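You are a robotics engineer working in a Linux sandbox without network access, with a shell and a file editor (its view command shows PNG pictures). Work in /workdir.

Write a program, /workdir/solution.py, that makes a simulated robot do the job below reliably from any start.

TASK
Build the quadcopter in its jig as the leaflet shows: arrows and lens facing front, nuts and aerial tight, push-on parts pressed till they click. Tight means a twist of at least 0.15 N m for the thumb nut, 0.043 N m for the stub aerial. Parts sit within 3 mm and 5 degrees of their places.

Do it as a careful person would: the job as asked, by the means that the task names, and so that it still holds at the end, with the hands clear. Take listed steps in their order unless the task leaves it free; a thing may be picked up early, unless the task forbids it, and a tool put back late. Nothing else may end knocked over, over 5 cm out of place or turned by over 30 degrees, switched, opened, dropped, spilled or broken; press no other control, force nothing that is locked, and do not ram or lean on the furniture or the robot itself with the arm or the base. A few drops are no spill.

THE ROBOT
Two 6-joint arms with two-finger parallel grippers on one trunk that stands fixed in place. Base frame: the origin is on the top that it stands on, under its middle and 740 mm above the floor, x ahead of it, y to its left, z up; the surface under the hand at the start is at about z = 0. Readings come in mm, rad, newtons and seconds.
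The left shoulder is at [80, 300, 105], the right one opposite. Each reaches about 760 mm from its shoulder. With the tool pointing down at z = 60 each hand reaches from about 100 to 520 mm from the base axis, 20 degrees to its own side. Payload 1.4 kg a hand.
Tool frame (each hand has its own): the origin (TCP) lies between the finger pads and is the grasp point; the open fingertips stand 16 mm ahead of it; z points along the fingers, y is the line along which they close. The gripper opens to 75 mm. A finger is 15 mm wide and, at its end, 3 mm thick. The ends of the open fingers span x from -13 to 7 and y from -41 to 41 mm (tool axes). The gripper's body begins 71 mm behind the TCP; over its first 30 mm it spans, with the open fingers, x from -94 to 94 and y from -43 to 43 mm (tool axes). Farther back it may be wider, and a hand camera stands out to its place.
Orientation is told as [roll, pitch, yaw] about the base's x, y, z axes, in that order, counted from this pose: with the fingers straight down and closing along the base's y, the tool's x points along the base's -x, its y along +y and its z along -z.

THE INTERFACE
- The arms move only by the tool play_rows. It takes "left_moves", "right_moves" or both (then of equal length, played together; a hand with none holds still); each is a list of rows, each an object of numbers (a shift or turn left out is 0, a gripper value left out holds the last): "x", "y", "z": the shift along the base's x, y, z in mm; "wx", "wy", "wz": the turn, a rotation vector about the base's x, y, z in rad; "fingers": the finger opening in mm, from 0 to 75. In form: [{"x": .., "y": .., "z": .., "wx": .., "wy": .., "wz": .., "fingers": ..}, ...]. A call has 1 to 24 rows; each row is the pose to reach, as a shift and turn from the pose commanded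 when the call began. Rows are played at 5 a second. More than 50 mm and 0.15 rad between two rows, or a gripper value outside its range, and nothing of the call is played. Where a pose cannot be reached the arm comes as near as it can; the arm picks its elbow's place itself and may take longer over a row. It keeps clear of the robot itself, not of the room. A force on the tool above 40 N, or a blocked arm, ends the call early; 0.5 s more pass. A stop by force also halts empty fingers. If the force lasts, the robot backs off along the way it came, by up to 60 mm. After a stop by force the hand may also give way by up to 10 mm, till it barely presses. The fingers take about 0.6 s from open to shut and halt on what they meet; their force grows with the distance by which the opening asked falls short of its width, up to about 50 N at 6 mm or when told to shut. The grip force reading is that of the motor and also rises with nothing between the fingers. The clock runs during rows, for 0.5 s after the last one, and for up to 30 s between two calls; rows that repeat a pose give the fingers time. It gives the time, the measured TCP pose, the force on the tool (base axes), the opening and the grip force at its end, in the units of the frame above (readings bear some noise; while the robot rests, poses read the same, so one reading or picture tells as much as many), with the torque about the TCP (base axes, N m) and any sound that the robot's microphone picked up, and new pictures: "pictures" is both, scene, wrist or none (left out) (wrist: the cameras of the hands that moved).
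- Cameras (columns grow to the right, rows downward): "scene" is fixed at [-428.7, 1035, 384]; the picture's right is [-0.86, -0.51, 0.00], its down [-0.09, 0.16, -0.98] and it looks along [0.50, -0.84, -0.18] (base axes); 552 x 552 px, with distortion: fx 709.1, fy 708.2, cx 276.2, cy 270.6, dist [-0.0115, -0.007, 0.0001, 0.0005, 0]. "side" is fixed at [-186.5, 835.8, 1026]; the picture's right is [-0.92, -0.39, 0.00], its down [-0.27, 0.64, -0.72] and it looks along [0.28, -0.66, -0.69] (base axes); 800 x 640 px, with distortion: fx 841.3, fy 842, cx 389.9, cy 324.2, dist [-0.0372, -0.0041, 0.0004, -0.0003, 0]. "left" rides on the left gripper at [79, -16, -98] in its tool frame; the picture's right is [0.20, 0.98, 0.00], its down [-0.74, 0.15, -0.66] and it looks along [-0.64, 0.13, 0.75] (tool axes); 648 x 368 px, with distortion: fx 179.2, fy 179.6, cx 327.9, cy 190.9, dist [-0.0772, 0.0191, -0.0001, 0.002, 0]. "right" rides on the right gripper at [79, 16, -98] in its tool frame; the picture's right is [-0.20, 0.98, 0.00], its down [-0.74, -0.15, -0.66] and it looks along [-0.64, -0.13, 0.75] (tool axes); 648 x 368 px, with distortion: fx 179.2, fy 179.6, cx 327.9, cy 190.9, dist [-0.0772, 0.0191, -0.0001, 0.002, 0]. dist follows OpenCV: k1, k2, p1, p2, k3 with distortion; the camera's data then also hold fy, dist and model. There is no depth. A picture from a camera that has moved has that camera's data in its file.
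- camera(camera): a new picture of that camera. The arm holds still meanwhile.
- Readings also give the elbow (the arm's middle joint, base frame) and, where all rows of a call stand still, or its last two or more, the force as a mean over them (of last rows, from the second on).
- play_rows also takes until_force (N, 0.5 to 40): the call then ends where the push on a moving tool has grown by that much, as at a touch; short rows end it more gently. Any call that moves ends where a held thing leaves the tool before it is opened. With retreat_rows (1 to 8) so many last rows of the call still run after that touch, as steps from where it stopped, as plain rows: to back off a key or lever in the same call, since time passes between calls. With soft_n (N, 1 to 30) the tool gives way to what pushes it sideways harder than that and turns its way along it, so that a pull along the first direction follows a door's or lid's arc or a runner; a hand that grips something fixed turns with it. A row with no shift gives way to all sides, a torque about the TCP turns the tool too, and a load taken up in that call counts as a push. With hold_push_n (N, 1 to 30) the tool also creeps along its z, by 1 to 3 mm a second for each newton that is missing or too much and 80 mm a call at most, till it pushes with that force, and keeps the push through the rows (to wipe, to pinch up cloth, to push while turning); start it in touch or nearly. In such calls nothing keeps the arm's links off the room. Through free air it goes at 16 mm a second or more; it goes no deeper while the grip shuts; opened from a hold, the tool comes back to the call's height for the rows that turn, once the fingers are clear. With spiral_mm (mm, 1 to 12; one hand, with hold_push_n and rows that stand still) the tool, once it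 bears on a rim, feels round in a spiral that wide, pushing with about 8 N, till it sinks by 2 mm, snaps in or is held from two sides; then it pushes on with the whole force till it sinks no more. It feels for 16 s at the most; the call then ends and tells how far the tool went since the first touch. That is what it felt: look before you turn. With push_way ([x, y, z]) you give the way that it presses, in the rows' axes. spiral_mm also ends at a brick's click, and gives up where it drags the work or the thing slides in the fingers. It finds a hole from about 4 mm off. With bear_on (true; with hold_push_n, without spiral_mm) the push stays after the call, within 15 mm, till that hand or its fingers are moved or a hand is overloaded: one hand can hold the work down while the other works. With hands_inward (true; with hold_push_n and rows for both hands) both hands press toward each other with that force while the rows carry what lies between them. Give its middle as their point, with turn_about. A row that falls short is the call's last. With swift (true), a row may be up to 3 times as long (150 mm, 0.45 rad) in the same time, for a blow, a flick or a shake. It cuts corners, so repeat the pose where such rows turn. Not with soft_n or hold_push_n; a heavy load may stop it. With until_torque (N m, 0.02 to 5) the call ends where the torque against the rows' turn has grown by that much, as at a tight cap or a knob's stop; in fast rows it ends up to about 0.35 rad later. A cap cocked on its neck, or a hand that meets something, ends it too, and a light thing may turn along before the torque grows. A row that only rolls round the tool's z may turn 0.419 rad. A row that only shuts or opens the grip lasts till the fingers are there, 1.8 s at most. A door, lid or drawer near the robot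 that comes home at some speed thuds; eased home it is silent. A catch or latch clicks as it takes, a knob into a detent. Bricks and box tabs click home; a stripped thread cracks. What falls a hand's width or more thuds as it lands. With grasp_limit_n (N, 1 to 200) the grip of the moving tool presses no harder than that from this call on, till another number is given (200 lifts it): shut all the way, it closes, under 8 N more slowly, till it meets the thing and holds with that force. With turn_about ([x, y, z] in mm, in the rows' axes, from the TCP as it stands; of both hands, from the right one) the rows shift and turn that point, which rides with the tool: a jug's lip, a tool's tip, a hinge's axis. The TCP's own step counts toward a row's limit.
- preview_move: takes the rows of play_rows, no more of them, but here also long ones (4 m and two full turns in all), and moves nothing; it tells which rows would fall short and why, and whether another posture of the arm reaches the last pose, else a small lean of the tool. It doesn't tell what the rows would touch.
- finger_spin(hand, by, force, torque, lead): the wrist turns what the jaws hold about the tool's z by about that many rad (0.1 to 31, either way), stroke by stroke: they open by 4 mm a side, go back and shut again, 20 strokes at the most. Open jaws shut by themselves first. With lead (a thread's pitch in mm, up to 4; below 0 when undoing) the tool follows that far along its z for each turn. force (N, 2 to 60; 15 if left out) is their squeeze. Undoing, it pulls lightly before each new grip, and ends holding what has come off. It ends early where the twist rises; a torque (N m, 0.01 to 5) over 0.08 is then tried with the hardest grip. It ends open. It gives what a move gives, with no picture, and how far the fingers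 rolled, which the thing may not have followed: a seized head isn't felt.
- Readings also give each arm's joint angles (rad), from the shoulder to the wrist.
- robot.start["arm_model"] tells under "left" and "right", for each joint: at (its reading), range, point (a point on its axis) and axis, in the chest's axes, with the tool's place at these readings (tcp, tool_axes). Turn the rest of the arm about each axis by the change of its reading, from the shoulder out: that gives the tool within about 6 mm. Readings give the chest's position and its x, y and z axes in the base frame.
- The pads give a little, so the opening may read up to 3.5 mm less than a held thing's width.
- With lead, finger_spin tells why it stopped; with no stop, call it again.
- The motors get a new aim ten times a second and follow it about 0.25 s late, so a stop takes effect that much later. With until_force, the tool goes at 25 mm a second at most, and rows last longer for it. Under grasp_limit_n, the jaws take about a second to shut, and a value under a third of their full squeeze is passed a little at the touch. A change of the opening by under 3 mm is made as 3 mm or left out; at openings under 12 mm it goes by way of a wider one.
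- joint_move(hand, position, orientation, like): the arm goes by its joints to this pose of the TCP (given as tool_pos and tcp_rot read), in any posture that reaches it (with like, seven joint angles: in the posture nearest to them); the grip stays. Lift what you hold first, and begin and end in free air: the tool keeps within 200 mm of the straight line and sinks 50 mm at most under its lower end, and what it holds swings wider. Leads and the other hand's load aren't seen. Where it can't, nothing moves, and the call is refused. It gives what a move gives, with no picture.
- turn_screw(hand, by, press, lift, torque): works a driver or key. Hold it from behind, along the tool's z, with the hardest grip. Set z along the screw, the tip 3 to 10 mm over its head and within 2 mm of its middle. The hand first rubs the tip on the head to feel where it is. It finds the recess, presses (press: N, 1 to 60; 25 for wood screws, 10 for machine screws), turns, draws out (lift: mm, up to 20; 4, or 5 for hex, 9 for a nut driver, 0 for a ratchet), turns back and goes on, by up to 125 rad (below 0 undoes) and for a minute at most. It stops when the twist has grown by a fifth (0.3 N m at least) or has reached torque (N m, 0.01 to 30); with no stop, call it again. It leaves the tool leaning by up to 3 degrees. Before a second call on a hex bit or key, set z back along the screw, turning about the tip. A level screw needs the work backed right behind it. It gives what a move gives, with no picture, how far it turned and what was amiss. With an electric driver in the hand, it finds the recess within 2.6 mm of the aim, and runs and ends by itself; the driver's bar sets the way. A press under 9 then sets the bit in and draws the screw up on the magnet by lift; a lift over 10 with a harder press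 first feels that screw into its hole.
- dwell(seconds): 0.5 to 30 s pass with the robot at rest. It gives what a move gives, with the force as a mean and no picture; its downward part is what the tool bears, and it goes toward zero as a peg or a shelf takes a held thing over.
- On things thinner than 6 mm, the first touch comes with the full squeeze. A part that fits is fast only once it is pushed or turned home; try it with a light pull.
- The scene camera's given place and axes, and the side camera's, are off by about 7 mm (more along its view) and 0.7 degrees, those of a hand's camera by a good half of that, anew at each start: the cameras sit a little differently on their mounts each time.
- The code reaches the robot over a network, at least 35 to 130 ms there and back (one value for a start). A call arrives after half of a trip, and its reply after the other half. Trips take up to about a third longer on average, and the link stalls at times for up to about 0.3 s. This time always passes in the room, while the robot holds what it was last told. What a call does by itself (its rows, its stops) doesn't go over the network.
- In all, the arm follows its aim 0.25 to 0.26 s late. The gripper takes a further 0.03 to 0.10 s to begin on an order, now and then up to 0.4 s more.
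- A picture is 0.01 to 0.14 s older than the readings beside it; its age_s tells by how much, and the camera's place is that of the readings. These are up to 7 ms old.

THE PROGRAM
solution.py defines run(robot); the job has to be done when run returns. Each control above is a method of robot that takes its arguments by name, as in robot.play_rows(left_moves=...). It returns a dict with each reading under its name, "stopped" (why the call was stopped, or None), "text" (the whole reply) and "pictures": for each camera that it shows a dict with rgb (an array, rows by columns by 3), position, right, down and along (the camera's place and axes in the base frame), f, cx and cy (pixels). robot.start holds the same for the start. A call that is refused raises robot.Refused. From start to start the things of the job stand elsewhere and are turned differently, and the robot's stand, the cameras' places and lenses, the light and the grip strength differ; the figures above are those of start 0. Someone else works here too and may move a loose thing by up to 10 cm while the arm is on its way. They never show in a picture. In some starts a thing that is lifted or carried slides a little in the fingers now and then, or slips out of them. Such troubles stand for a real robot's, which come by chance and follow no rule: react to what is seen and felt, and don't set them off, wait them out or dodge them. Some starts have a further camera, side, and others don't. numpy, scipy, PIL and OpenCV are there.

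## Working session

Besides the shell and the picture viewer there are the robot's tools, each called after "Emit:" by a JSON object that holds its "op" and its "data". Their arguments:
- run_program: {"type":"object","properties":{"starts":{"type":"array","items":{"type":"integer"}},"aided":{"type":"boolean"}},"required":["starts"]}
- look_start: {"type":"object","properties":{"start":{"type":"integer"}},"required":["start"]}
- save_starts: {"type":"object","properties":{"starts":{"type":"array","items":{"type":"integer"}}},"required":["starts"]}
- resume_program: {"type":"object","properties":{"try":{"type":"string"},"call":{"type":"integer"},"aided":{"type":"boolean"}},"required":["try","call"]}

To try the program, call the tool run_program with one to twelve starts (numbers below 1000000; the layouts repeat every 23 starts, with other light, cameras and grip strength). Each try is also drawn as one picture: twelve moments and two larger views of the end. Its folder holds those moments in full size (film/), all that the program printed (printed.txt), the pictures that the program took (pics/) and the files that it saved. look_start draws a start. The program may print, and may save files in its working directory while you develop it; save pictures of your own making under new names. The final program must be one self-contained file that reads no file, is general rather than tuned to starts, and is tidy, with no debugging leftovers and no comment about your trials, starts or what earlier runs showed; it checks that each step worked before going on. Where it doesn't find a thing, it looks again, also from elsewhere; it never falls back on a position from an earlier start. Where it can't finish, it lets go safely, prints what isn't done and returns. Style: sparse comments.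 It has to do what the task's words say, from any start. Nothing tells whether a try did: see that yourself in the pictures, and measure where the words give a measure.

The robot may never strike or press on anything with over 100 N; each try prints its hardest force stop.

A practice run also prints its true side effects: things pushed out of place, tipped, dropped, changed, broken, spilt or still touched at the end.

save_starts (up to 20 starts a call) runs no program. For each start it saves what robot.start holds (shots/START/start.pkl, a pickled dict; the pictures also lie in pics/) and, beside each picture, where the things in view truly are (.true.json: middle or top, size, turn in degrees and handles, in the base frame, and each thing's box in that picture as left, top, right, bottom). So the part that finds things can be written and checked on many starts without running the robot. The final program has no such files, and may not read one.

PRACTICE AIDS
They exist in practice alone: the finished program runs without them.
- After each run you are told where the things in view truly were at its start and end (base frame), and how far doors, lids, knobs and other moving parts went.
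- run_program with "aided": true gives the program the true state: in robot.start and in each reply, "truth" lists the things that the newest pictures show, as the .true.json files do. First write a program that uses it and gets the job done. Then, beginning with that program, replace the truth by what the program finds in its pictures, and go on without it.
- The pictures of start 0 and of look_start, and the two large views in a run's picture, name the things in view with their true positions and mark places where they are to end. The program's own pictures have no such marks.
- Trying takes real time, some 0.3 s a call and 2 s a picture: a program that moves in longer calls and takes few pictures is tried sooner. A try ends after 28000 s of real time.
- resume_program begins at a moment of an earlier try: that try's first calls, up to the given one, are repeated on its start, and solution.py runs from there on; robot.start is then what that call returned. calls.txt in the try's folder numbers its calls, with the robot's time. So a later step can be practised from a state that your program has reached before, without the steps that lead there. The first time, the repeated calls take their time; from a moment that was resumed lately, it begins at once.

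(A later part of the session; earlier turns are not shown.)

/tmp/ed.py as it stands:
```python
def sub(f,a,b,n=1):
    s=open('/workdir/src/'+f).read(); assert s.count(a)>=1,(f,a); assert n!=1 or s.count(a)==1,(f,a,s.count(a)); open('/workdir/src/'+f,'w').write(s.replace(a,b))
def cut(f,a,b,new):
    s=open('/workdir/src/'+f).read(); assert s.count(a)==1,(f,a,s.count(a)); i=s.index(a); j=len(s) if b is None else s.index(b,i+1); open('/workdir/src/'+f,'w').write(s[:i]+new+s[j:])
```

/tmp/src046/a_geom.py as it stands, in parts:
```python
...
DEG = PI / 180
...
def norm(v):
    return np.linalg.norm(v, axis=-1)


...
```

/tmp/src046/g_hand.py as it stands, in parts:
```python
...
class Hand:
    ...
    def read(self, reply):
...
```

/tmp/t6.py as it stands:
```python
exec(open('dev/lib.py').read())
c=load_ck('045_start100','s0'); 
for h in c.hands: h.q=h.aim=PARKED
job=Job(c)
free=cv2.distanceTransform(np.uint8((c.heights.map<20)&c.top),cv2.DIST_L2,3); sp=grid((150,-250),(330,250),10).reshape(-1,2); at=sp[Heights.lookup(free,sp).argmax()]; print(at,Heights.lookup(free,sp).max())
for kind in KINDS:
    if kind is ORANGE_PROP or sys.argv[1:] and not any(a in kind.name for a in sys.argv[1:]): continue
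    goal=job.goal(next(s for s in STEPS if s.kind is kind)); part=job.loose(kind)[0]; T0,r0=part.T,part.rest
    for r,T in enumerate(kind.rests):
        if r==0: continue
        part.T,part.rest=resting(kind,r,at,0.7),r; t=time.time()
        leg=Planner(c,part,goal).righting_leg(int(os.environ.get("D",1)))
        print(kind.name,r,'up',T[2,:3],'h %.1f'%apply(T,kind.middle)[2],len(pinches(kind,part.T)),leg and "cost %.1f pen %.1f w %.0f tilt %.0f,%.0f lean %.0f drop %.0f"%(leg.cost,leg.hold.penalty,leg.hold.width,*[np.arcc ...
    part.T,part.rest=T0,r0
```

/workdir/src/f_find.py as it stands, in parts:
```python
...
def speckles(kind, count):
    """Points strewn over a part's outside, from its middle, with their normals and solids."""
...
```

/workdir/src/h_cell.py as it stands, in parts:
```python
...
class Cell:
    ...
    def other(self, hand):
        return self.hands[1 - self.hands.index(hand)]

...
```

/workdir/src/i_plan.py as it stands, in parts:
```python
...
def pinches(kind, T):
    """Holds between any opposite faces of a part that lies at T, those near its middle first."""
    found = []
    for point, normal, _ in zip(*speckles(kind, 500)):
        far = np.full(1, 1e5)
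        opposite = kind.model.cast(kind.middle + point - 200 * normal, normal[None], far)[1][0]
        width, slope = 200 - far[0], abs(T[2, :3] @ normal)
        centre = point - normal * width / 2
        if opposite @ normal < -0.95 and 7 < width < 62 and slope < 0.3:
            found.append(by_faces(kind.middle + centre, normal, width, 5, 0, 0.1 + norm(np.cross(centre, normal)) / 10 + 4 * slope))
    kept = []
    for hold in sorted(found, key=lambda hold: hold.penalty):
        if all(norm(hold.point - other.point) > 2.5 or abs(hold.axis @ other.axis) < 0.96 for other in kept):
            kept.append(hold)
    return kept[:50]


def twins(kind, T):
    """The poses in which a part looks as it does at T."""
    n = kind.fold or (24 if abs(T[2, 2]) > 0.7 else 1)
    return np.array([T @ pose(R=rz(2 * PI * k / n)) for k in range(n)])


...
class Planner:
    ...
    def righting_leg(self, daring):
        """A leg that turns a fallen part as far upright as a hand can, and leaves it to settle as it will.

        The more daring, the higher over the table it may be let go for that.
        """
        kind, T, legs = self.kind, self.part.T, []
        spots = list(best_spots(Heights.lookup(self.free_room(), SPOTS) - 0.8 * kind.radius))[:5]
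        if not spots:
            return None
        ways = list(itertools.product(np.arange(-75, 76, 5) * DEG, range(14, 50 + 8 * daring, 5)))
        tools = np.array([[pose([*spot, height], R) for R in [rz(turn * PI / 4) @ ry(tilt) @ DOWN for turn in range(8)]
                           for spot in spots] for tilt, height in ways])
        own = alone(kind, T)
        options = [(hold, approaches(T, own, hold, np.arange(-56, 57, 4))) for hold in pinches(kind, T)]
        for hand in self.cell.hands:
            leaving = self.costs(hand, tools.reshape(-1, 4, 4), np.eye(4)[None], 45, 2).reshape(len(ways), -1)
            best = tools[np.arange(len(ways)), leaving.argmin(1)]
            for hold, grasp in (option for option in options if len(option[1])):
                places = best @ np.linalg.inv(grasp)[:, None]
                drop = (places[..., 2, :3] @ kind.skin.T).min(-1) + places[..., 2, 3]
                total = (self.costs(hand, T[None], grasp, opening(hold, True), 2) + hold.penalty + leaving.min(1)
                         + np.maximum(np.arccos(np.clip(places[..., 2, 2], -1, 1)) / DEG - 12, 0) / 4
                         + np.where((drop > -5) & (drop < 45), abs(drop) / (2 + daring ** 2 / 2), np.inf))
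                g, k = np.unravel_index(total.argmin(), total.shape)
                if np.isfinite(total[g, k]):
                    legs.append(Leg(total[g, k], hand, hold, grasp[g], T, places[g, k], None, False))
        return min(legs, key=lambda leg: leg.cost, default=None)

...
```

```bash
cd /workdir && cat > /tmp/e5.py <<'EOF'
exec(open('/tmp/ed.py').read())
cut('i_plan.py','''    kept = []
    for hold in sorted(found, key=lambda hold: hold.penalty):''','def twins(','''    kept = []
    for hold in sorted(found, key=lambda hold: hold.penalty):
        away = [norm(hold.point - other.point) for other in kept if abs(hold.axis @ other.axis) > 0.9]
        if len(away) < 8 and min(away, default=9) > 2.5:
            kept.append(hold)
    return [hold._replace(point=hold.point + aside * np.cross(T[2, :3], hold.axis), penalty=hold.penalty + abs(aside) / 2)
            for hold in kept for aside in (0, -3.5, 3.5)]


''')
sub('i_plan.py','"""Holds between any opposite faces of a part that lies at T, those near its middle first."""','"""Holds between any opposite faces of a part that lies at T, also with the edges of the pads."""')
sub('i_plan.py','norm(np.cross(centre, normal)) / 10 + 4 * slope','norm(np.cross(centre, normal)) / 12 + 4 * slope')
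sub('i_plan.py','/ DEG - 12, 0) / 4','/ DEG - 15, 0) / 3')
sub('i_plan.py','speckles(kind, 500)','speckles(kind, 900)')
EOF
python /tmp/e5.py && timeout 570 python /tmp/t6.py dome teal arm flight nut; D=4 python /tmp/t6.py dome teal flight
```

```text
[180 110] 108.94032
dome cover 1 up [-0.  0. -1.] h 20.0 96 cost 27.2 pen 0.5 w 55 tilt 52,40 lean 88 drop 2 6s
dome cover 2 up [1. 0. 0.] h 27.6 48 cost 3.9 pen 2.7 w 55 tilt 25,55 lean 11 drop -0 3s
teal propeller 1 up [-0.01  0.99 -0.14] h 6.8 18 cost 11.8 pen 3.0 w 12 tilt 15,50 lean 36 drop -1 2s
teal propeller 2 up [-0.1   0.6  -0.79] h 8.5 18 None 2s
teal propeller 3 up [-0.  0. -1.] h 10.1 60 cost 29.1 pen 0.6 w 12 tilt 36,50 lean 94 drop -2 2s
flight controller 1 up [ 0.04  0.   -1.  ] h 4.9 48 cost 30.5 pen 0.6 w 32 tilt 44,35 lean 101 drop 0 3s
flight controller 2 up [-1.  0.  0.] h 15.9 48 cost 2.7 pen 0.4 w 32 tilt 28,45 lean 17 drop 1 3s
flight controller 3 up [-0.  1. -0.] h 16.0 48 cost 1.8 pen 0.3 w 32 tilt 44,30 lean 16 drop -0 3s
flight controller 4 up [-0. -1. -0.] h 16.0 48 cost 6.6 pen 0.4 w 32 tilt 24,35 lean 31 drop 0 3s
flight controller 5 up [1. 0. 0.] h 16.1 48 cost 4.8 pen 0.3 w 32 tilt 20,45 lean 25 drop -1 3s
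thumb nut 1 up [-0.  0. -1.] h 6.9 93 cost 30.0 pen 0.1 w 25 tilt 44,35 lean 101 drop -0 4s
thumb nut 2 up [0.85 0.   0.52] h 12.1 24 cost 1.2 pen 0.5 w 25 tilt 24,20 lean 15 drop 0 2s
motor arm 1 up [ 0.05  1.   -0.05] h 11.3 39 cost 5.7 pen 1.0 w 23 tilt 32,35 lean 26 drop -1 2s
motor arm 2 up [ 0.05 -1.   -0.05] h 11.3 36 cost 9.1 pen 1.1 w 23 tilt 20,40 lean 33 drop 3 2s
motor arm 3 up [ 0.15  0.66 -0.74] h 13.6 15 cost 15.6 pen 3.1 w 23 tilt 40,50 lean 48 drop 0 2s
motor arm 4 up [ 0.15 -0.66 -0.74] h 13.6 15 cost 27.6 pen 3.1 w 23 tilt 3,55 lean 83 drop -0 2s
motor arm 5 up [ 0.26  0.   -0.97] h 15.4 84 cost 33.8 pen 0.6 w 16 tilt 40,45 lean 110 drop -0 3s
[180 110] 108.94032
dome cover 1 up [-0.  0. -1.] h 20.0 96 cost 22.7 pen 0.5 w 55 tilt 52,65 lean 63 drop 37 9s
dome cover 2 up [1. 0. 0.] h 27.6 48 cost 3.9 pen 2.7 w 55 tilt 25,55 lean 11 drop -0 4s
teal propeller 1 up [-0.01  0.99 -0.14] h 6.8 18 cost 9.2 pen 3.0 w 12 tilt 26,55 lean 19 drop 33 2s
teal propeller 2 up [-0.1   0.6  -0.79] h 8.5 18 None 2s
teal propeller 3 up [-0.  0. -1.] h 10.1 60 cost 26.5 pen 0.6 w 12 tilt 36,65 lean 79 drop 27 3s
flight controller 1 up [ 0.04  0.   -1.  ] h 4.9 48 cost 28.3 pen 0.6 w 32 tilt 44,55 lean 81 drop 39 4s
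flight controller 2 up [-1.  0.  0.] h 15.9 48 cost 2.3 pen 0.4 w 32 tilt 40,35 lean 15 drop 6 4s
flight controller 3 up [-0.  1. -0.] h 16.0 48 cost 1.6 pen 0.1 w 32 tilt 44,30 lean 16 drop 1 4s
flight controller 4 up [-0. -1. -0.] h 16.0 48 cost 4.9 pen 0.4 w 32 tilt 24,50 lean 16 drop 30 4s
flight controller 5 up [1. 0. 0.] h 16.1 48 cost 3.8 pen 0.4 w 32 tilt 20,55 lean 15 drop 21 5s
```

```bash
cd /workdir && python - <<'EOF'
import glob,re
for f in sorted(glob.glob('runs/046_*/log.txt')):
    L=open(f).read().split('\n')
    for i,l in enumerate(L):
        if l.startswith('truth') and L[i+1].startswith('found'):
            m=re.match(r'found \[(.*?)\] rest (\d) perched (\w+) \[(.*?)\]',L[i+1]); p=[float(x) for x in m[1].split()]; up=[float(x) for x in m[4].split()]
            T=eval(l[6:l.index(' cpu')]); name=[x for x in L[:i] if x.startswith('DROP')][-1][5:].split(' on ')[0]
            T=sorted(T,key=lambda t:abs(t[0][0]-p[0])+abs(t[0][1]-p[1]))[:1]
            import math
            if m[3]=='True': print(f[9:16],name[:12].ljust(12),p,'tilt %3.0f'%math.degrees(math.acos(max(-1,min(1,up[2])))),T)
EOF
```

```text
start0/ battery      [330.0, 7.0, 22.0] tilt   0 [([338.0, 6.0, 21.0], -110.0, 0)]
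start0/ stub aerial  [377.0, -20.0, 47.0] tilt  92 [([385.0, -20.0, 47.0], 144.0, 92)]
start0/ thumb nut    [405.0, -14.0, 22.0] tilt 128 [([414.0, -15.0, 18.0], -3.0, 0)]
start0/ thumb nut    [357.0, -10.0, 19.0] tilt 117 [([364.0, -10.0, 20.0], -28.0, 90)]
start0/ motor arm    [282.0, 270.0, 26.0] tilt   0 [([281.0, 285.0, 33.0], -59.0, 0)]
start0/ motor arm    [352.0, 176.0, 15.0] tilt 157 [([377.0, 171.0, 6.0], 158.0, 158)]
start0/ motor arm    [410.0, 28.0, 12.0] tilt  97 [([400.0, 35.0, 10.0], 0.0, 93)]
start0/ power board  [380.0, -156.0, 32.0] tilt 147 [([388.0, -162.0, 41.0], -134.0, 34)]
start0/ positioning  [428.0, -247.0, 13.0] tilt  80 [([437.0, -249.0, 12.0], -19.0, 81)]
start13 power board  [256.0, -334.0, 17.0] tilt 157 [([259.0, -337.0, 26.0], 5.0, 24)]
start13 nose camera  [326.0, -3.0, 23.0] tilt  59 [([336.0, -4.0, 20.0], 169.0, 0)]
start13 stub aerial  [226.0, 188.0, 8.0] tilt  92 [([235.0, 184.0, 7.0], 125.0, 92)]
start13 battery      [411.0, 19.0, 22.0] tilt   0 [([420.0, 15.0, 21.0], -54.0, 0)]
start13 thumb nut    [288.0, 5.0, 45.0] tilt 169 [([297.0, 1.0, 40.0], -54.0, 0)]
start13 dome cover   [273.0, 42.0, 22.0] tilt 169 [([282.0, 39.0, 21.0], 100.0, 168)]
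start13 motor arm    [275.0, 110.0, 11.0] tilt  11 [([276.0, 121.0, 14.0], 49.0, 0)]
start13 motor arm    [202.0, 10.0, 34.0] tilt   0 [([193.0, 5.0, 40.0], 3.0, 0)]
start13 orange prope [352.0, 30.0, 9.0] tilt 127 []
start17 stub aerial  [287.0, -53.0, 29.0] tilt   0 [([292.0, -48.0, 29.0], 103.0, 0)]
start17 motor arm    [489.0, -108.0, 19.0] tilt  91 [([495.0, -121.0, 25.0], 72.0, 93)]
start17 flight contr [392.0, -220.0, 6.0] tilt 180 []
start17 power board  [419.0, -181.0, 24.0] tilt  18 []
start17 motor arm    [367.0, 39.0, 18.0] tilt  22 []
start20 thumb nut    [326.0, -18.0, 24.0] tilt 135 [([332.0, -20.0, 18.0], 6.0, 0)]
start20 stub aerial  [234.0, 126.0, 10.0] tilt  91 [([239.0, 125.0, 7.0], 60.0, 92)]
start20 motor arm    [248.0, 88.0, 33.0] tilt   0 [([237.0, 94.0, 38.0], -26.0, 0)]
start20 motor arm    [340.0, -138.0, 27.0] tilt  26 [([357.0, -134.0, 40.0], -162.0, 25)]
start20 stub aerial  [328.0, -14.0, 36.0] tilt  91 [([333.0, -16.0, 34.0], 90.0, 92)]
start20 flight contr [435.0, -7.0, 13.0] tilt 180 [([439.0, -10.0, 13.0], 109.0, 0)]
start20 motor arm    [261.0, -72.0, 15.0] tilt  96 [([266.0, -94.0, 14.0], 113.0, 93)]
start20 power board  [264.0, 120.0, 18.0] tilt 156 [([269.0, 123.0, 26.0], 176.0, 24)]
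start20 teal propell [201.0, -134.0, 13.0] tilt   0 [([398.0, -258.0, 9.0], 93.0, 0)]
start3/ positioning  [257.0, -90.0, 20.0] tilt  46 [([267.0, -92.0, 12.0], 113.0, 81)]
start3/ positioning  [383.0, -183.0, 11.0] tilt  78 [([392.0, -181.0, 11.0], -174.0, 80)]
start3/ motor arm    [157.0, 97.0, 26.0] tilt  18 [([167.0, 113.0, 25.0], -92.0, 17)]
start3/ motor arm    [369.0, -154.0, 8.0] tilt   0 [([378.0, -138.0, 16.0], -89.0, 2)]
start3/ teal propell [263.0, -36.0, 16.0] tilt  96 [([57.0, -137.0, 9.0], -94.0, 0)]
start9/ power board  [248.0, 260.0, 22.0] tilt  26 [([255.0, 257.0, 27.0], -120.0, 26)]
start9/ dome cover   [408.0, 25.0, 52.0] tilt  14 [([414.0, 23.0, 53.0], 97.0, 16)]
start9/ nose camera  [388.0, 55.0, 45.0] tilt  91 [([396.0, 52.0, 44.0], 4.0, 90)]
start9/ thumb nut    [309.0, 236.0, 21.0] tilt 169 [([314.0, 234.0, 15.0], -31.0, 0)]
start9/ stub aerial  [301.0, 108.0, 16.0] tilt  92 [([306.0, 106.0, 15.0], 106.0, 92)]
start9/ flight contr [389.0, -122.0, 6.0] tilt 172 [([396.0, -123.0, 7.0], 125.0, 172)]
start9/ orange prope [357.0, -7.0, 16.0] tilt 157 []
```

```bash
cd /workdir && wc -l src/*.py && cat dev/mk.sh && cat dev/e21.py && cat src/f_find.py
```

```text
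    87 src/a_geom.py
   365 src/b_vision.py
   148 src/c_models.py
   167 src/d_kin.py
   105 src/e_room.py
   267 src/f_find.py
   175 src/g_hand.py
   428 src/h_cell.py
   267 src/i_plan.py
    20 src/j_goals.py
   138 src/k_handle.py
   316 src/l_fit.py
   173 src/m_job.py
    14 src/z_run.py
  2670 total
#!/bin/bash
cd /workdir; cat src/[a-y]_*.py dev/common.py "$@" > solution.py; python -m py_compile solution.py
def truths(c,kind):
    out=[]
    for h in sorted(c.hands,key=lambda h:-h.reply['time_s'])[:1]:
        out+=[(t['centre'],t.get('yaw'),t.get('tilt')) for t in h.reply.get('truth',[]) if kind.name in t['name']]
    return out
def drop_trial(job,rng,kind,on_jig):
    c=job.cell; goal=job.goal(next(s for s in STEPS[::-1] if s.kind is kind))
    if not job.loose(kind): return
    part=job.loose(kind)[rng.integers(len(job.loose(kind)))]
    leg=Planner(c,part,goal).first_leg(aside=True)
    if not leg: return
    hand=leg.hand
    try:
        job.take(part,leg)
        others=[p for p in c.parts if p.state=='loose' and norm(p.middle()[:2])<480 and p.middle()[1]*(1 if hand.side=='left' else -1)>-60 and c.off_table(p.middle()).max()<-50]
        for _ in range(200):
            under=c.jig if on_jig else others[rng.integers(len(others))]
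            at=c.jig.T[:3,3]+rng.uniform(-95,95,3) if on_jig else under.middle()+rng.normal(size=3)*6
            T=pose(at*[1,1,0],rz(rng.uniform(0,7)))@pose(-part.middle()*[1,1,0])@part.T
            T=shifted(T,(rng.uniform(14,30)-c.heights.above(apply(T,kind.skin),4).min())*UP)
            q=hand.readings(job.tool_for(hand,T))
            if hand.slack(q)>0.05 and c.room(hand,q,4)>3 and c.route(hand,q): break
        else: raise Fault('no drop place')
        c.travel(hand,q)
    except Fault as f:
        print('setup fault',f); job.recover(leg,goal); return
    print('\nDROP',kind.name,'on',getattr(under,'kind',JIG).name,apply(T,kind.middle).round(),'t %.0f'%c.hands[0].robot.t)
    before=set(c.parts); hand.load=None; hand.fingers(min(hand.gap+16,75)); hand.fingers(10)
    part.T,part.state=pose(hand.tool()[:3,3]*[1,1,0]),'loose'; cpu=time.process_time()
    c.find_again([part],[c.look(hand)])
    print('truth',truths(c,kind),'cpu %.0f'%(time.process_time()-cpu))
    keep={p for p in before if p.kind is kind and p is not part}
    for k in range(5):
        new=[p for p in c.parts if p.kind is kind and p not in keep]
        if not new: print('RESULT lost'); return
        p=new[0]; print('found',p.middle().round(),'rest',p.rest,'perched',p.perched,p.T[2,:3],'t %.0f'%c.hands[0].robot.t)
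        if not p.perched and (k or p.rest in kind.usual and c.heights_without(p).above(apply(p.T,kind.skin),3).min()>-2): print('RESULT flat after',k); return
        leg=Planner(c,p,goal).first_leg(aside=True)
        if not leg: print('RESULT no grasp'); return
        print('leg',leg.hand.side,'cost %.1f'%leg.cost,leg.hold[:2],leg.hold.penalty)
        try:
            job.take(p,leg,fussy=k<2); job.put_down(leg,goal)
        except Fault as f:
            print('Trying again',f); leg.hand.failed.append(leg.hand.readings((leg.source if p.state=='loose' else leg.target)@leg.grasp)); job.recover(leg,goal)
    print('RESULT stuck')
def drops(job,kinds,seed):
    rng=np.random.default_rng(seed)
    try:
        for k in range(30):
            try: drop_trial(job,rng,kinds[rng.integers(len(kinds))],rng.random()<JIG_SHARE)
            except (Fault,GiveUp) as e: print('RESULT raised',e)
            for h in job.cell.hands: h.failed=[]
    except BaseException: traceback.print_exc(file=sys.stdout)
    print('END')
JIG_SHARE=0.45
def run(robot):
    quiet(); robot=Counted(robot); robot.cap=1300; job=Job(Cell(robot)); job.cell.take_stock(); checkpoint(job)
    drops(job,[ARM,ARM,ARM,NUT,NUT,TEAL_PROP,ORANGE_PROP,PUCK,AERIAL,NOSE,CONTROLLER,BATTERY,BOARD,DOME],int(robot.t*100))


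# ---------------------------------------------------------------- finding things in a picture

def likeness(seen, wanted, slack=0.33):
    """How well (0 to 1) tones match, allowing for shade and sheen."""
    d, depth = seen - wanted, norm(wanted[..., 1:])
    way = unit(wanted[..., 1:] + 1e-6)
    along, across = (d[..., 1:] * way).sum(-1), d[..., 1] * way[..., 1] - d[..., 2] * way[..., 0]
    return np.exp(-0.5 * ((d[..., 0] / slack) ** 2 + (along / (0.05 + 0.3 * depth)) ** 2
                          + (across / (0.05 + 0.13 * depth)) ** 2))


def grid(lo, hi, step):
    return np.stack(np.meshgrid(np.arange(lo[0], hi[0], step), np.arange(lo[1], hi[1], step)), -1)


def reduced(view, shape):
    return cv2.resize(np.float32(view.exposure.raw), shape[::-1], interpolation=cv2.INTER_AREA)


def even_out(view, on_table, table_colour):
    """Scales the picture so that the table has its usual colour everywhere; on_table marks every fourth pixel."""
    d = tones(reduced(view, on_table.shape)) - tones(table_colour)
    plain = on_table & (norm(d[..., 1:]) < 0.06) & (abs(d[..., 0]) < 0.6)
    usual = np.median(d[plain, 0]) if plain.sum() > 100 else 0
    shade = cv2.medianBlur(np.uint8(128 + 200 * np.where(plain, d[..., 0], usual)), 25)
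    view.exposure = Exposure(view.exposure.raw, TABLE / table_colour, np.exp(cv2.blur(np.float32(shade), (9, 9)) / 200 - 0.64))


def blots(view, colour, mask=True):
    """Patches of a colour within the mask: middle and area in pixels."""
    colour, layers = np.array(colour, float), view.layers()
    shades = colour, 0.68 * colour, 0.6 * colour + 0.3 * colour.mean()
    like = np.max([likeness(layers.tones, np.float32(tones(shade))) for shade in shades], 0)
    found = np.uint8((like * (1 - layers.bare) > 0.45) & mask)
    found = cv2.morphologyEx(found, cv2.MORPH_CLOSE, np.ones((3, 3)))
    if (colour == WHITE).all():  # parts them from the table's thin pale edge
        found = cv2.morphologyEx(found, cv2.MORPH_OPEN, np.ones((4, 4)))
    _, _, stats, middles = cv2.connectedComponentsWithStats(found)
    return [(m, a) for m, a in zip(middles[1:], stats[1:, cv2.CC_STAT_AREA]) if a >= 12]


class Look:
    """What a body would look like in a view, on a thinned-out set of pixels."""

    def __init__(self, view, body, pixels=500, others=()):
        uv = view.project(apply(body.T, body.model.corners))
        lo, hi = np.clip(uv.min(0) - 3, -60, view.size), np.clip(uv.max(0) + 4, 1, view.size + 60)
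        step = max(1.0, np.sqrt(np.prod(np.maximum(hi - lo, 1)) / pixels))
        uv = grid(lo, np.maximum(hi, lo + 1), step)
        which, solid, depth, colour = view.trace([body, *others], view.rays(uv))
        own = (which == 0).reshape(uv.shape[:2])
        self.whole = (view.trace([body], view.rays(uv))[0] == 0).sum() if others else own.sum()
        self.uv, self.colour = uv[own], colour[which == 0]
        self.area = (step * depth[which == 0].mean() / view.focal[0]) ** 2 if own.any() else 0.0

    def scores(self, view, shifts, glares=()):
        """Per shift and pixel: 1 where the picture shows the body, below 0 where it shows bare table."""
        uv, wanted = self.uv + shifts[:, None], tones(self.colour)
        tone, bare, vivid = view.sample(uv, 'tones'), view.sample(uv, 'bare'), norm(wanted[:, 1:]) > 0.3
        like = np.max([likeness(tone, wanted)] + [0.8 * vivid * likeness(tone, tones(np.minimum(self.colour + glare, 255)), 0.2)
                                                  for glare in glares], 0)
        return (like * (1 - bare) - (1 - like) * (0.1 + 0.6 * bare)) * view.inside(uv, 0)


def resting(kind, rest, at, turn):
    return pose([at[0], at[1], 0], rz(turn)) @ kind.rests[rest]


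def laid_flat(kind, rest, T):
    return resting(kind, rest, apply(T, kind.middle), heading(T @ inv(kind.rests[rest])))


def guesses(view, kind, rest, middle, reach):
    """Poses in which a part would account for a patch of colour, the likeliest first."""
    T = kind.rests[rest]
    key = apply(T, kind.key_middle)
    at = view.on_plane(middle, key[2])[0]
    span = 2 * PI / (kind.fold or 1) if rest == 0 else 2 * PI
    turns = [0] if not kind.fold and abs(T[2, 2]) > 0.9 else np.arange(0, span - 0.01, 5 * DEG if kind.radius > 40 else 15 * DEG)
    shifts = grid((-reach, -reach), (reach + 0.1, reach + 0.1), reach / 3).reshape(-1, 2)
    found = []
    for turn in turns:
        body = Body(kind.model, resting(kind, rest, at - rz(turn) @ key, turn))
        look = Look(view, body)
        if len(look.uv) > 5:
            total = look.scores(view, shifts).sum(1) * look.area
            found.append((total.max(), turn, shifted(body.T, view.on_plane(middle + shifts[total.argmax()], key[2])[0] - at)))
    kept = []
    for total, turn, T in sorted(found, key=lambda f: -f[0]):
        if total > 0.8 * max(f[0] for f in found) and all(abs(wrap(turn - t, span)) > 0.7 for t, _ in kept):
            kept.append((turn, T))
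    return [T for _, T in kept[:4]]


class Part(Body):
    """state is loose, held or fitted; rest tells in which of its kind's ways a loose part lies.

    A perched part lies on something other than the table, and only roughly in that way.
    """

    perched = False

    def __init__(self, kind, T, rest=0):
        super().__init__(kind.model, T)
        self.kind, self.rest, self.state = kind, rest, 'loose'

    def middle(self):
        return apply(self.T, self.kind.middle)

    def looks_right(self):
        return self.shown > 0.5 and self.match > 0.1 and self.support > 0.45 and self.support + self.match > 0.85

    def seems_there(self):
        """A milder test, for a part that is expected and lies in the gripper's shadow."""
        return self.match > -0.15 and self.support + max(self.match, 0) > 0.42

    def is_gone(self):
        """Whether much bare table shows in its place. Glare alone does not make it so."""
        return self.match < -0.22 and self.support < 0.45


def backdrop(bodies, around, within=170):
    return [Body(b.model, b.T, tracked=False) for b in bodies if norm(b.T[:3, 3] - around) < within]


def refit(view, part, others, shift=4, coarse=0, turn=8):
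    """A loose part as this view has it, judged."""
    seen = Part(part.kind, part.T, part.rest)
    seen.spread = spread_of((shift, shift, 0.02), (0.02, 0.02, turn))
    others = backdrop(others, part.T[:3, 3])
    fit([view], [seen, *others], (4, 2.5, 1.5), coarse)
    judge(view, seen, others)
    return seen


def explain(view, middle, area, kinds, others, any_rest=False):
    """The part that best accounts for a patch of colour, or None."""
    found = []
    for kind in kinds:
        scale = view.focal[0] / norm(view.on_plane(middle, 10)[0] - view.T[:3, 3])
        if 0.2 < area / scale ** 2 / kind.key_area < 4.5:
            for rest in range(len(kind.rests)) if any_rest else kind.usual:
                found += [refit(view, Part(kind, T, rest), others)
                          for T in guesses(view, kind, rest, middle, max(3, 0.3 * scale * kind.radius))]
    return max(found, key=lambda part: part.merit * (1 if part.rest in part.kind.usual else 0.7), default=None)


def judge(view, body, others=()):
    """Leaves in the body the share of its area that looks right (match) and that area in square mm (merit)."""
    look = Look(view, body, 2500, view.with_riders(list(others)))
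    scores = look.scores(view, np.zeros((1, 2)), (50, 100))[0]
    body.match = scores.mean() if len(scores) > 5 else 0.0
    body.shown = len(scores) and view.inside(look.uv, 0).mean() * len(scores) / look.whole
    body.merit = scores.sum() * look.area * (0.3 + body.support)


def find_jig(view):
    """The jig in a view whose pose is only roughly known, or None."""
    best = None
    for middle, area in blots(view, YELLOW):
        at = view.on_plane(middle, DECK)[0]
        if not 40 < area * (norm(at - view.T[:3, 3]) / view.focal[0]) ** 2 < 1500 or norm((at[:2] - [300, 0]) / [170, 220]) > 1:
            continue
        for T in guesses(view, JIG, 0, middle, 9):
            rough = Body(JIG.model, T)
            judge(view, rough)
            for farther in (0, -0.07, 0.07) if rough.match > 0.1 else ():
                body = Body(JIG.model, shifted(T, farther * (at - view.T[:3, 3])), spread_of(15, 4))
                fit([view], [body], (10, 7, 5, 4, 3, 2))
                if body.extent > 500 and body.support > (best.support if best else 0.45):
                    best = body
    return best


# ---------------------------------------------------------------- finding a part that has fallen onto something

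@functools.cache
def speckles(kind, count):
    """Points strewn over a part's outside, from its middle, with their normals and solids."""
    rng, found = np.random.default_rng(0), []
    for eye in kind.middle + 400 * unit(rng.normal(size=(200, 3))):
        rays, depth = unit(kind.middle + kind.radius * rng.uniform(-1, 1, (80, 3)) - eye), np.full(80, 1e5)
        solid, normal = kind.model.cast(eye, rays, depth)
        found.append(np.c_[eye + rays * depth[:, None] - kind.middle, normal, solid][solid >= 0])
    found, kept = np.vstack(found), []
    places, away = np.c_[found[:, :3], 3 * found[:, 3:6]], np.inf
    for _ in range(count):
        kept.append(np.argmax(away))
        away = np.minimum(away, norm(places - places[kept[-1]]))
    return found[kept, :3], found[kept, 3:6], found[kept, 6].astype(int)


class Clues:
    """Where a view shows a kind's colours in places in which the known things do not account for them."""

    def __init__(self, view, kind, known):
        pixels = grid((0.5, 0.5), view.size, 2)
        _, _, depth, colour = view.trace(view.with_riders(known), view.rays(pixels))
        seen, expected = view.sample(pixels, 'tones'), tones(colour).reshape(*pixels.shape[:2], 3)
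        usual = np.max([likeness(seen, np.roll(expected, shift, (0, 1)), 0.22) for shift in itertools.product((-1, 0, 1), repeat=2)]
                       + [view.sample(pixels, 'bare')], 0)
        like = np.max([[likeness(seen, tones(shade * own)) for own in kind.model.colours] for shade in (1, 0.68)], 0)
        self.gains = like * (1 - usual) * view.free[::2, ::2] - (1 - like) * (0.1 + 0.6 * usual)
        self.view, self.depth = view, depth.reshape(usual.shape)

    def scores(self, points, normals, solids):
        """How well surface points (poses by points) suit the view."""
        to_eye, uv = self.view.T[:3, 3] - points, self.view.project(points)
        distance = norm(to_eye)
        j, i = np.moveaxis((np.clip(uv, 0, self.view.size - 1) / 2).astype(int), -1, 0)
        shown = self.view.inside(uv) & (distance < self.depth[i, j] + 6)
        return 4 * (self.gains[solids, i, j] * shown * np.maximum((to_eye * normals).sum(-1) / distance, 0)).mean(-1)


def perches(views, kind, known, heights, near):
    """Poses near a point, on whatever stands there, in which a part suits the views: score and pose, the best first."""
    rng, (points, normals, solids) = np.random.default_rng(0), speckles(kind, 160)
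    clues = [Clues(view, kind, known) for view in views]

    def rated(at, R):
        world, facing = (v @ R.transpose(0, 2, 1) for v in (points, normals))
        world += at[:, None]
        afloat = abs(heights.above(world, 0).min(1))
        return (np.mean([clue.scores(world, facing, solids) for clue in clues], 0)
                - 0.006 * np.minimum(afloat, 12) + 0.02 * np.minimum(world[..., 2].min(1), 0))

    def turns(n, spread):
        return Rotation.from_rotvec(rng.normal(size=(n, 3)) * spread).as_matrix()

    found = []
    for rest, reach in zip(np.resize(np.r_[0, 0:len(kind.rests)], 30), np.linspace(50, 120, 30)):
        R = turns(2000, [0.3, 0.3, 0]) @ turns(2000, [0, 0, 10]) @ kind.rests[rest][:3, :3]
        at = (near + rng.uniform(-reach, reach, (2000, 3))) * [1, 1, 0]
        at[:, 2] = -heights.above(points @ R.transpose(0, 2, 1) + at[:, None], 0).min(1)
        best = np.argsort(-rated(at, R))[:4]
        found.append((at[best], R[best]))
    at, R = map(np.concatenate, zip(*found))
    score = rated(at, R)
    for size in np.geomspace(1, 0.15, 300):
        new_at, new_R = at + rng.normal(size=at.shape) * 4 * size, turns(len(R), 5 / min(kind.radius, 30) * size) @ R
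        new = rated(new_at, new_R)
        better = new > score
        at[better], R[better], score[better] = new_at[better], new_R[better], new[better]
    return [(score[k], pose(at[k], R[k]) @ pose(-kind.middle)) for k in np.argsort(-score)]


def perched_part(views, kind, known, heights, near):
    """The part on which the views agree, lying on whatever stands near a point, or None."""
    found, known = [], backdrop(known, near, 330)
    for score, T in perches(views, kind, known, heights, near)[:6]:
        if score > 0.06:
            part, free = Part(kind, T), [copy.copy(view) for view in views]
            for view in free:
                view.spread = spread_of(0.6, 0.15)
            part.spread = spread_of(3, 7)
            fit(free, [part, *known], (4, 2.5, 1.5))
            note('perch', kind.name, 'score %.2f' % score, part, part.middle().round(), part.T[2, :3])
            found += [((part.support - 0.2) * part.extent * score, part.T)] * int(part.support + score > 0.55)
    if not found:
        return None
    T, turns = max(found, key=lambda f: f[0])[1], kind.fold or 72
    ways = itertools.product([T @ pose(R=rz(2 * PI * k / turns)) for k in range(turns)], range(len(kind.rests)))
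    part = Part(kind, *max(ways, key=lambda way: way[0][2, :3] @ kind.rests[way[1]][2, :3]))
    part.perched = True
    return part
```

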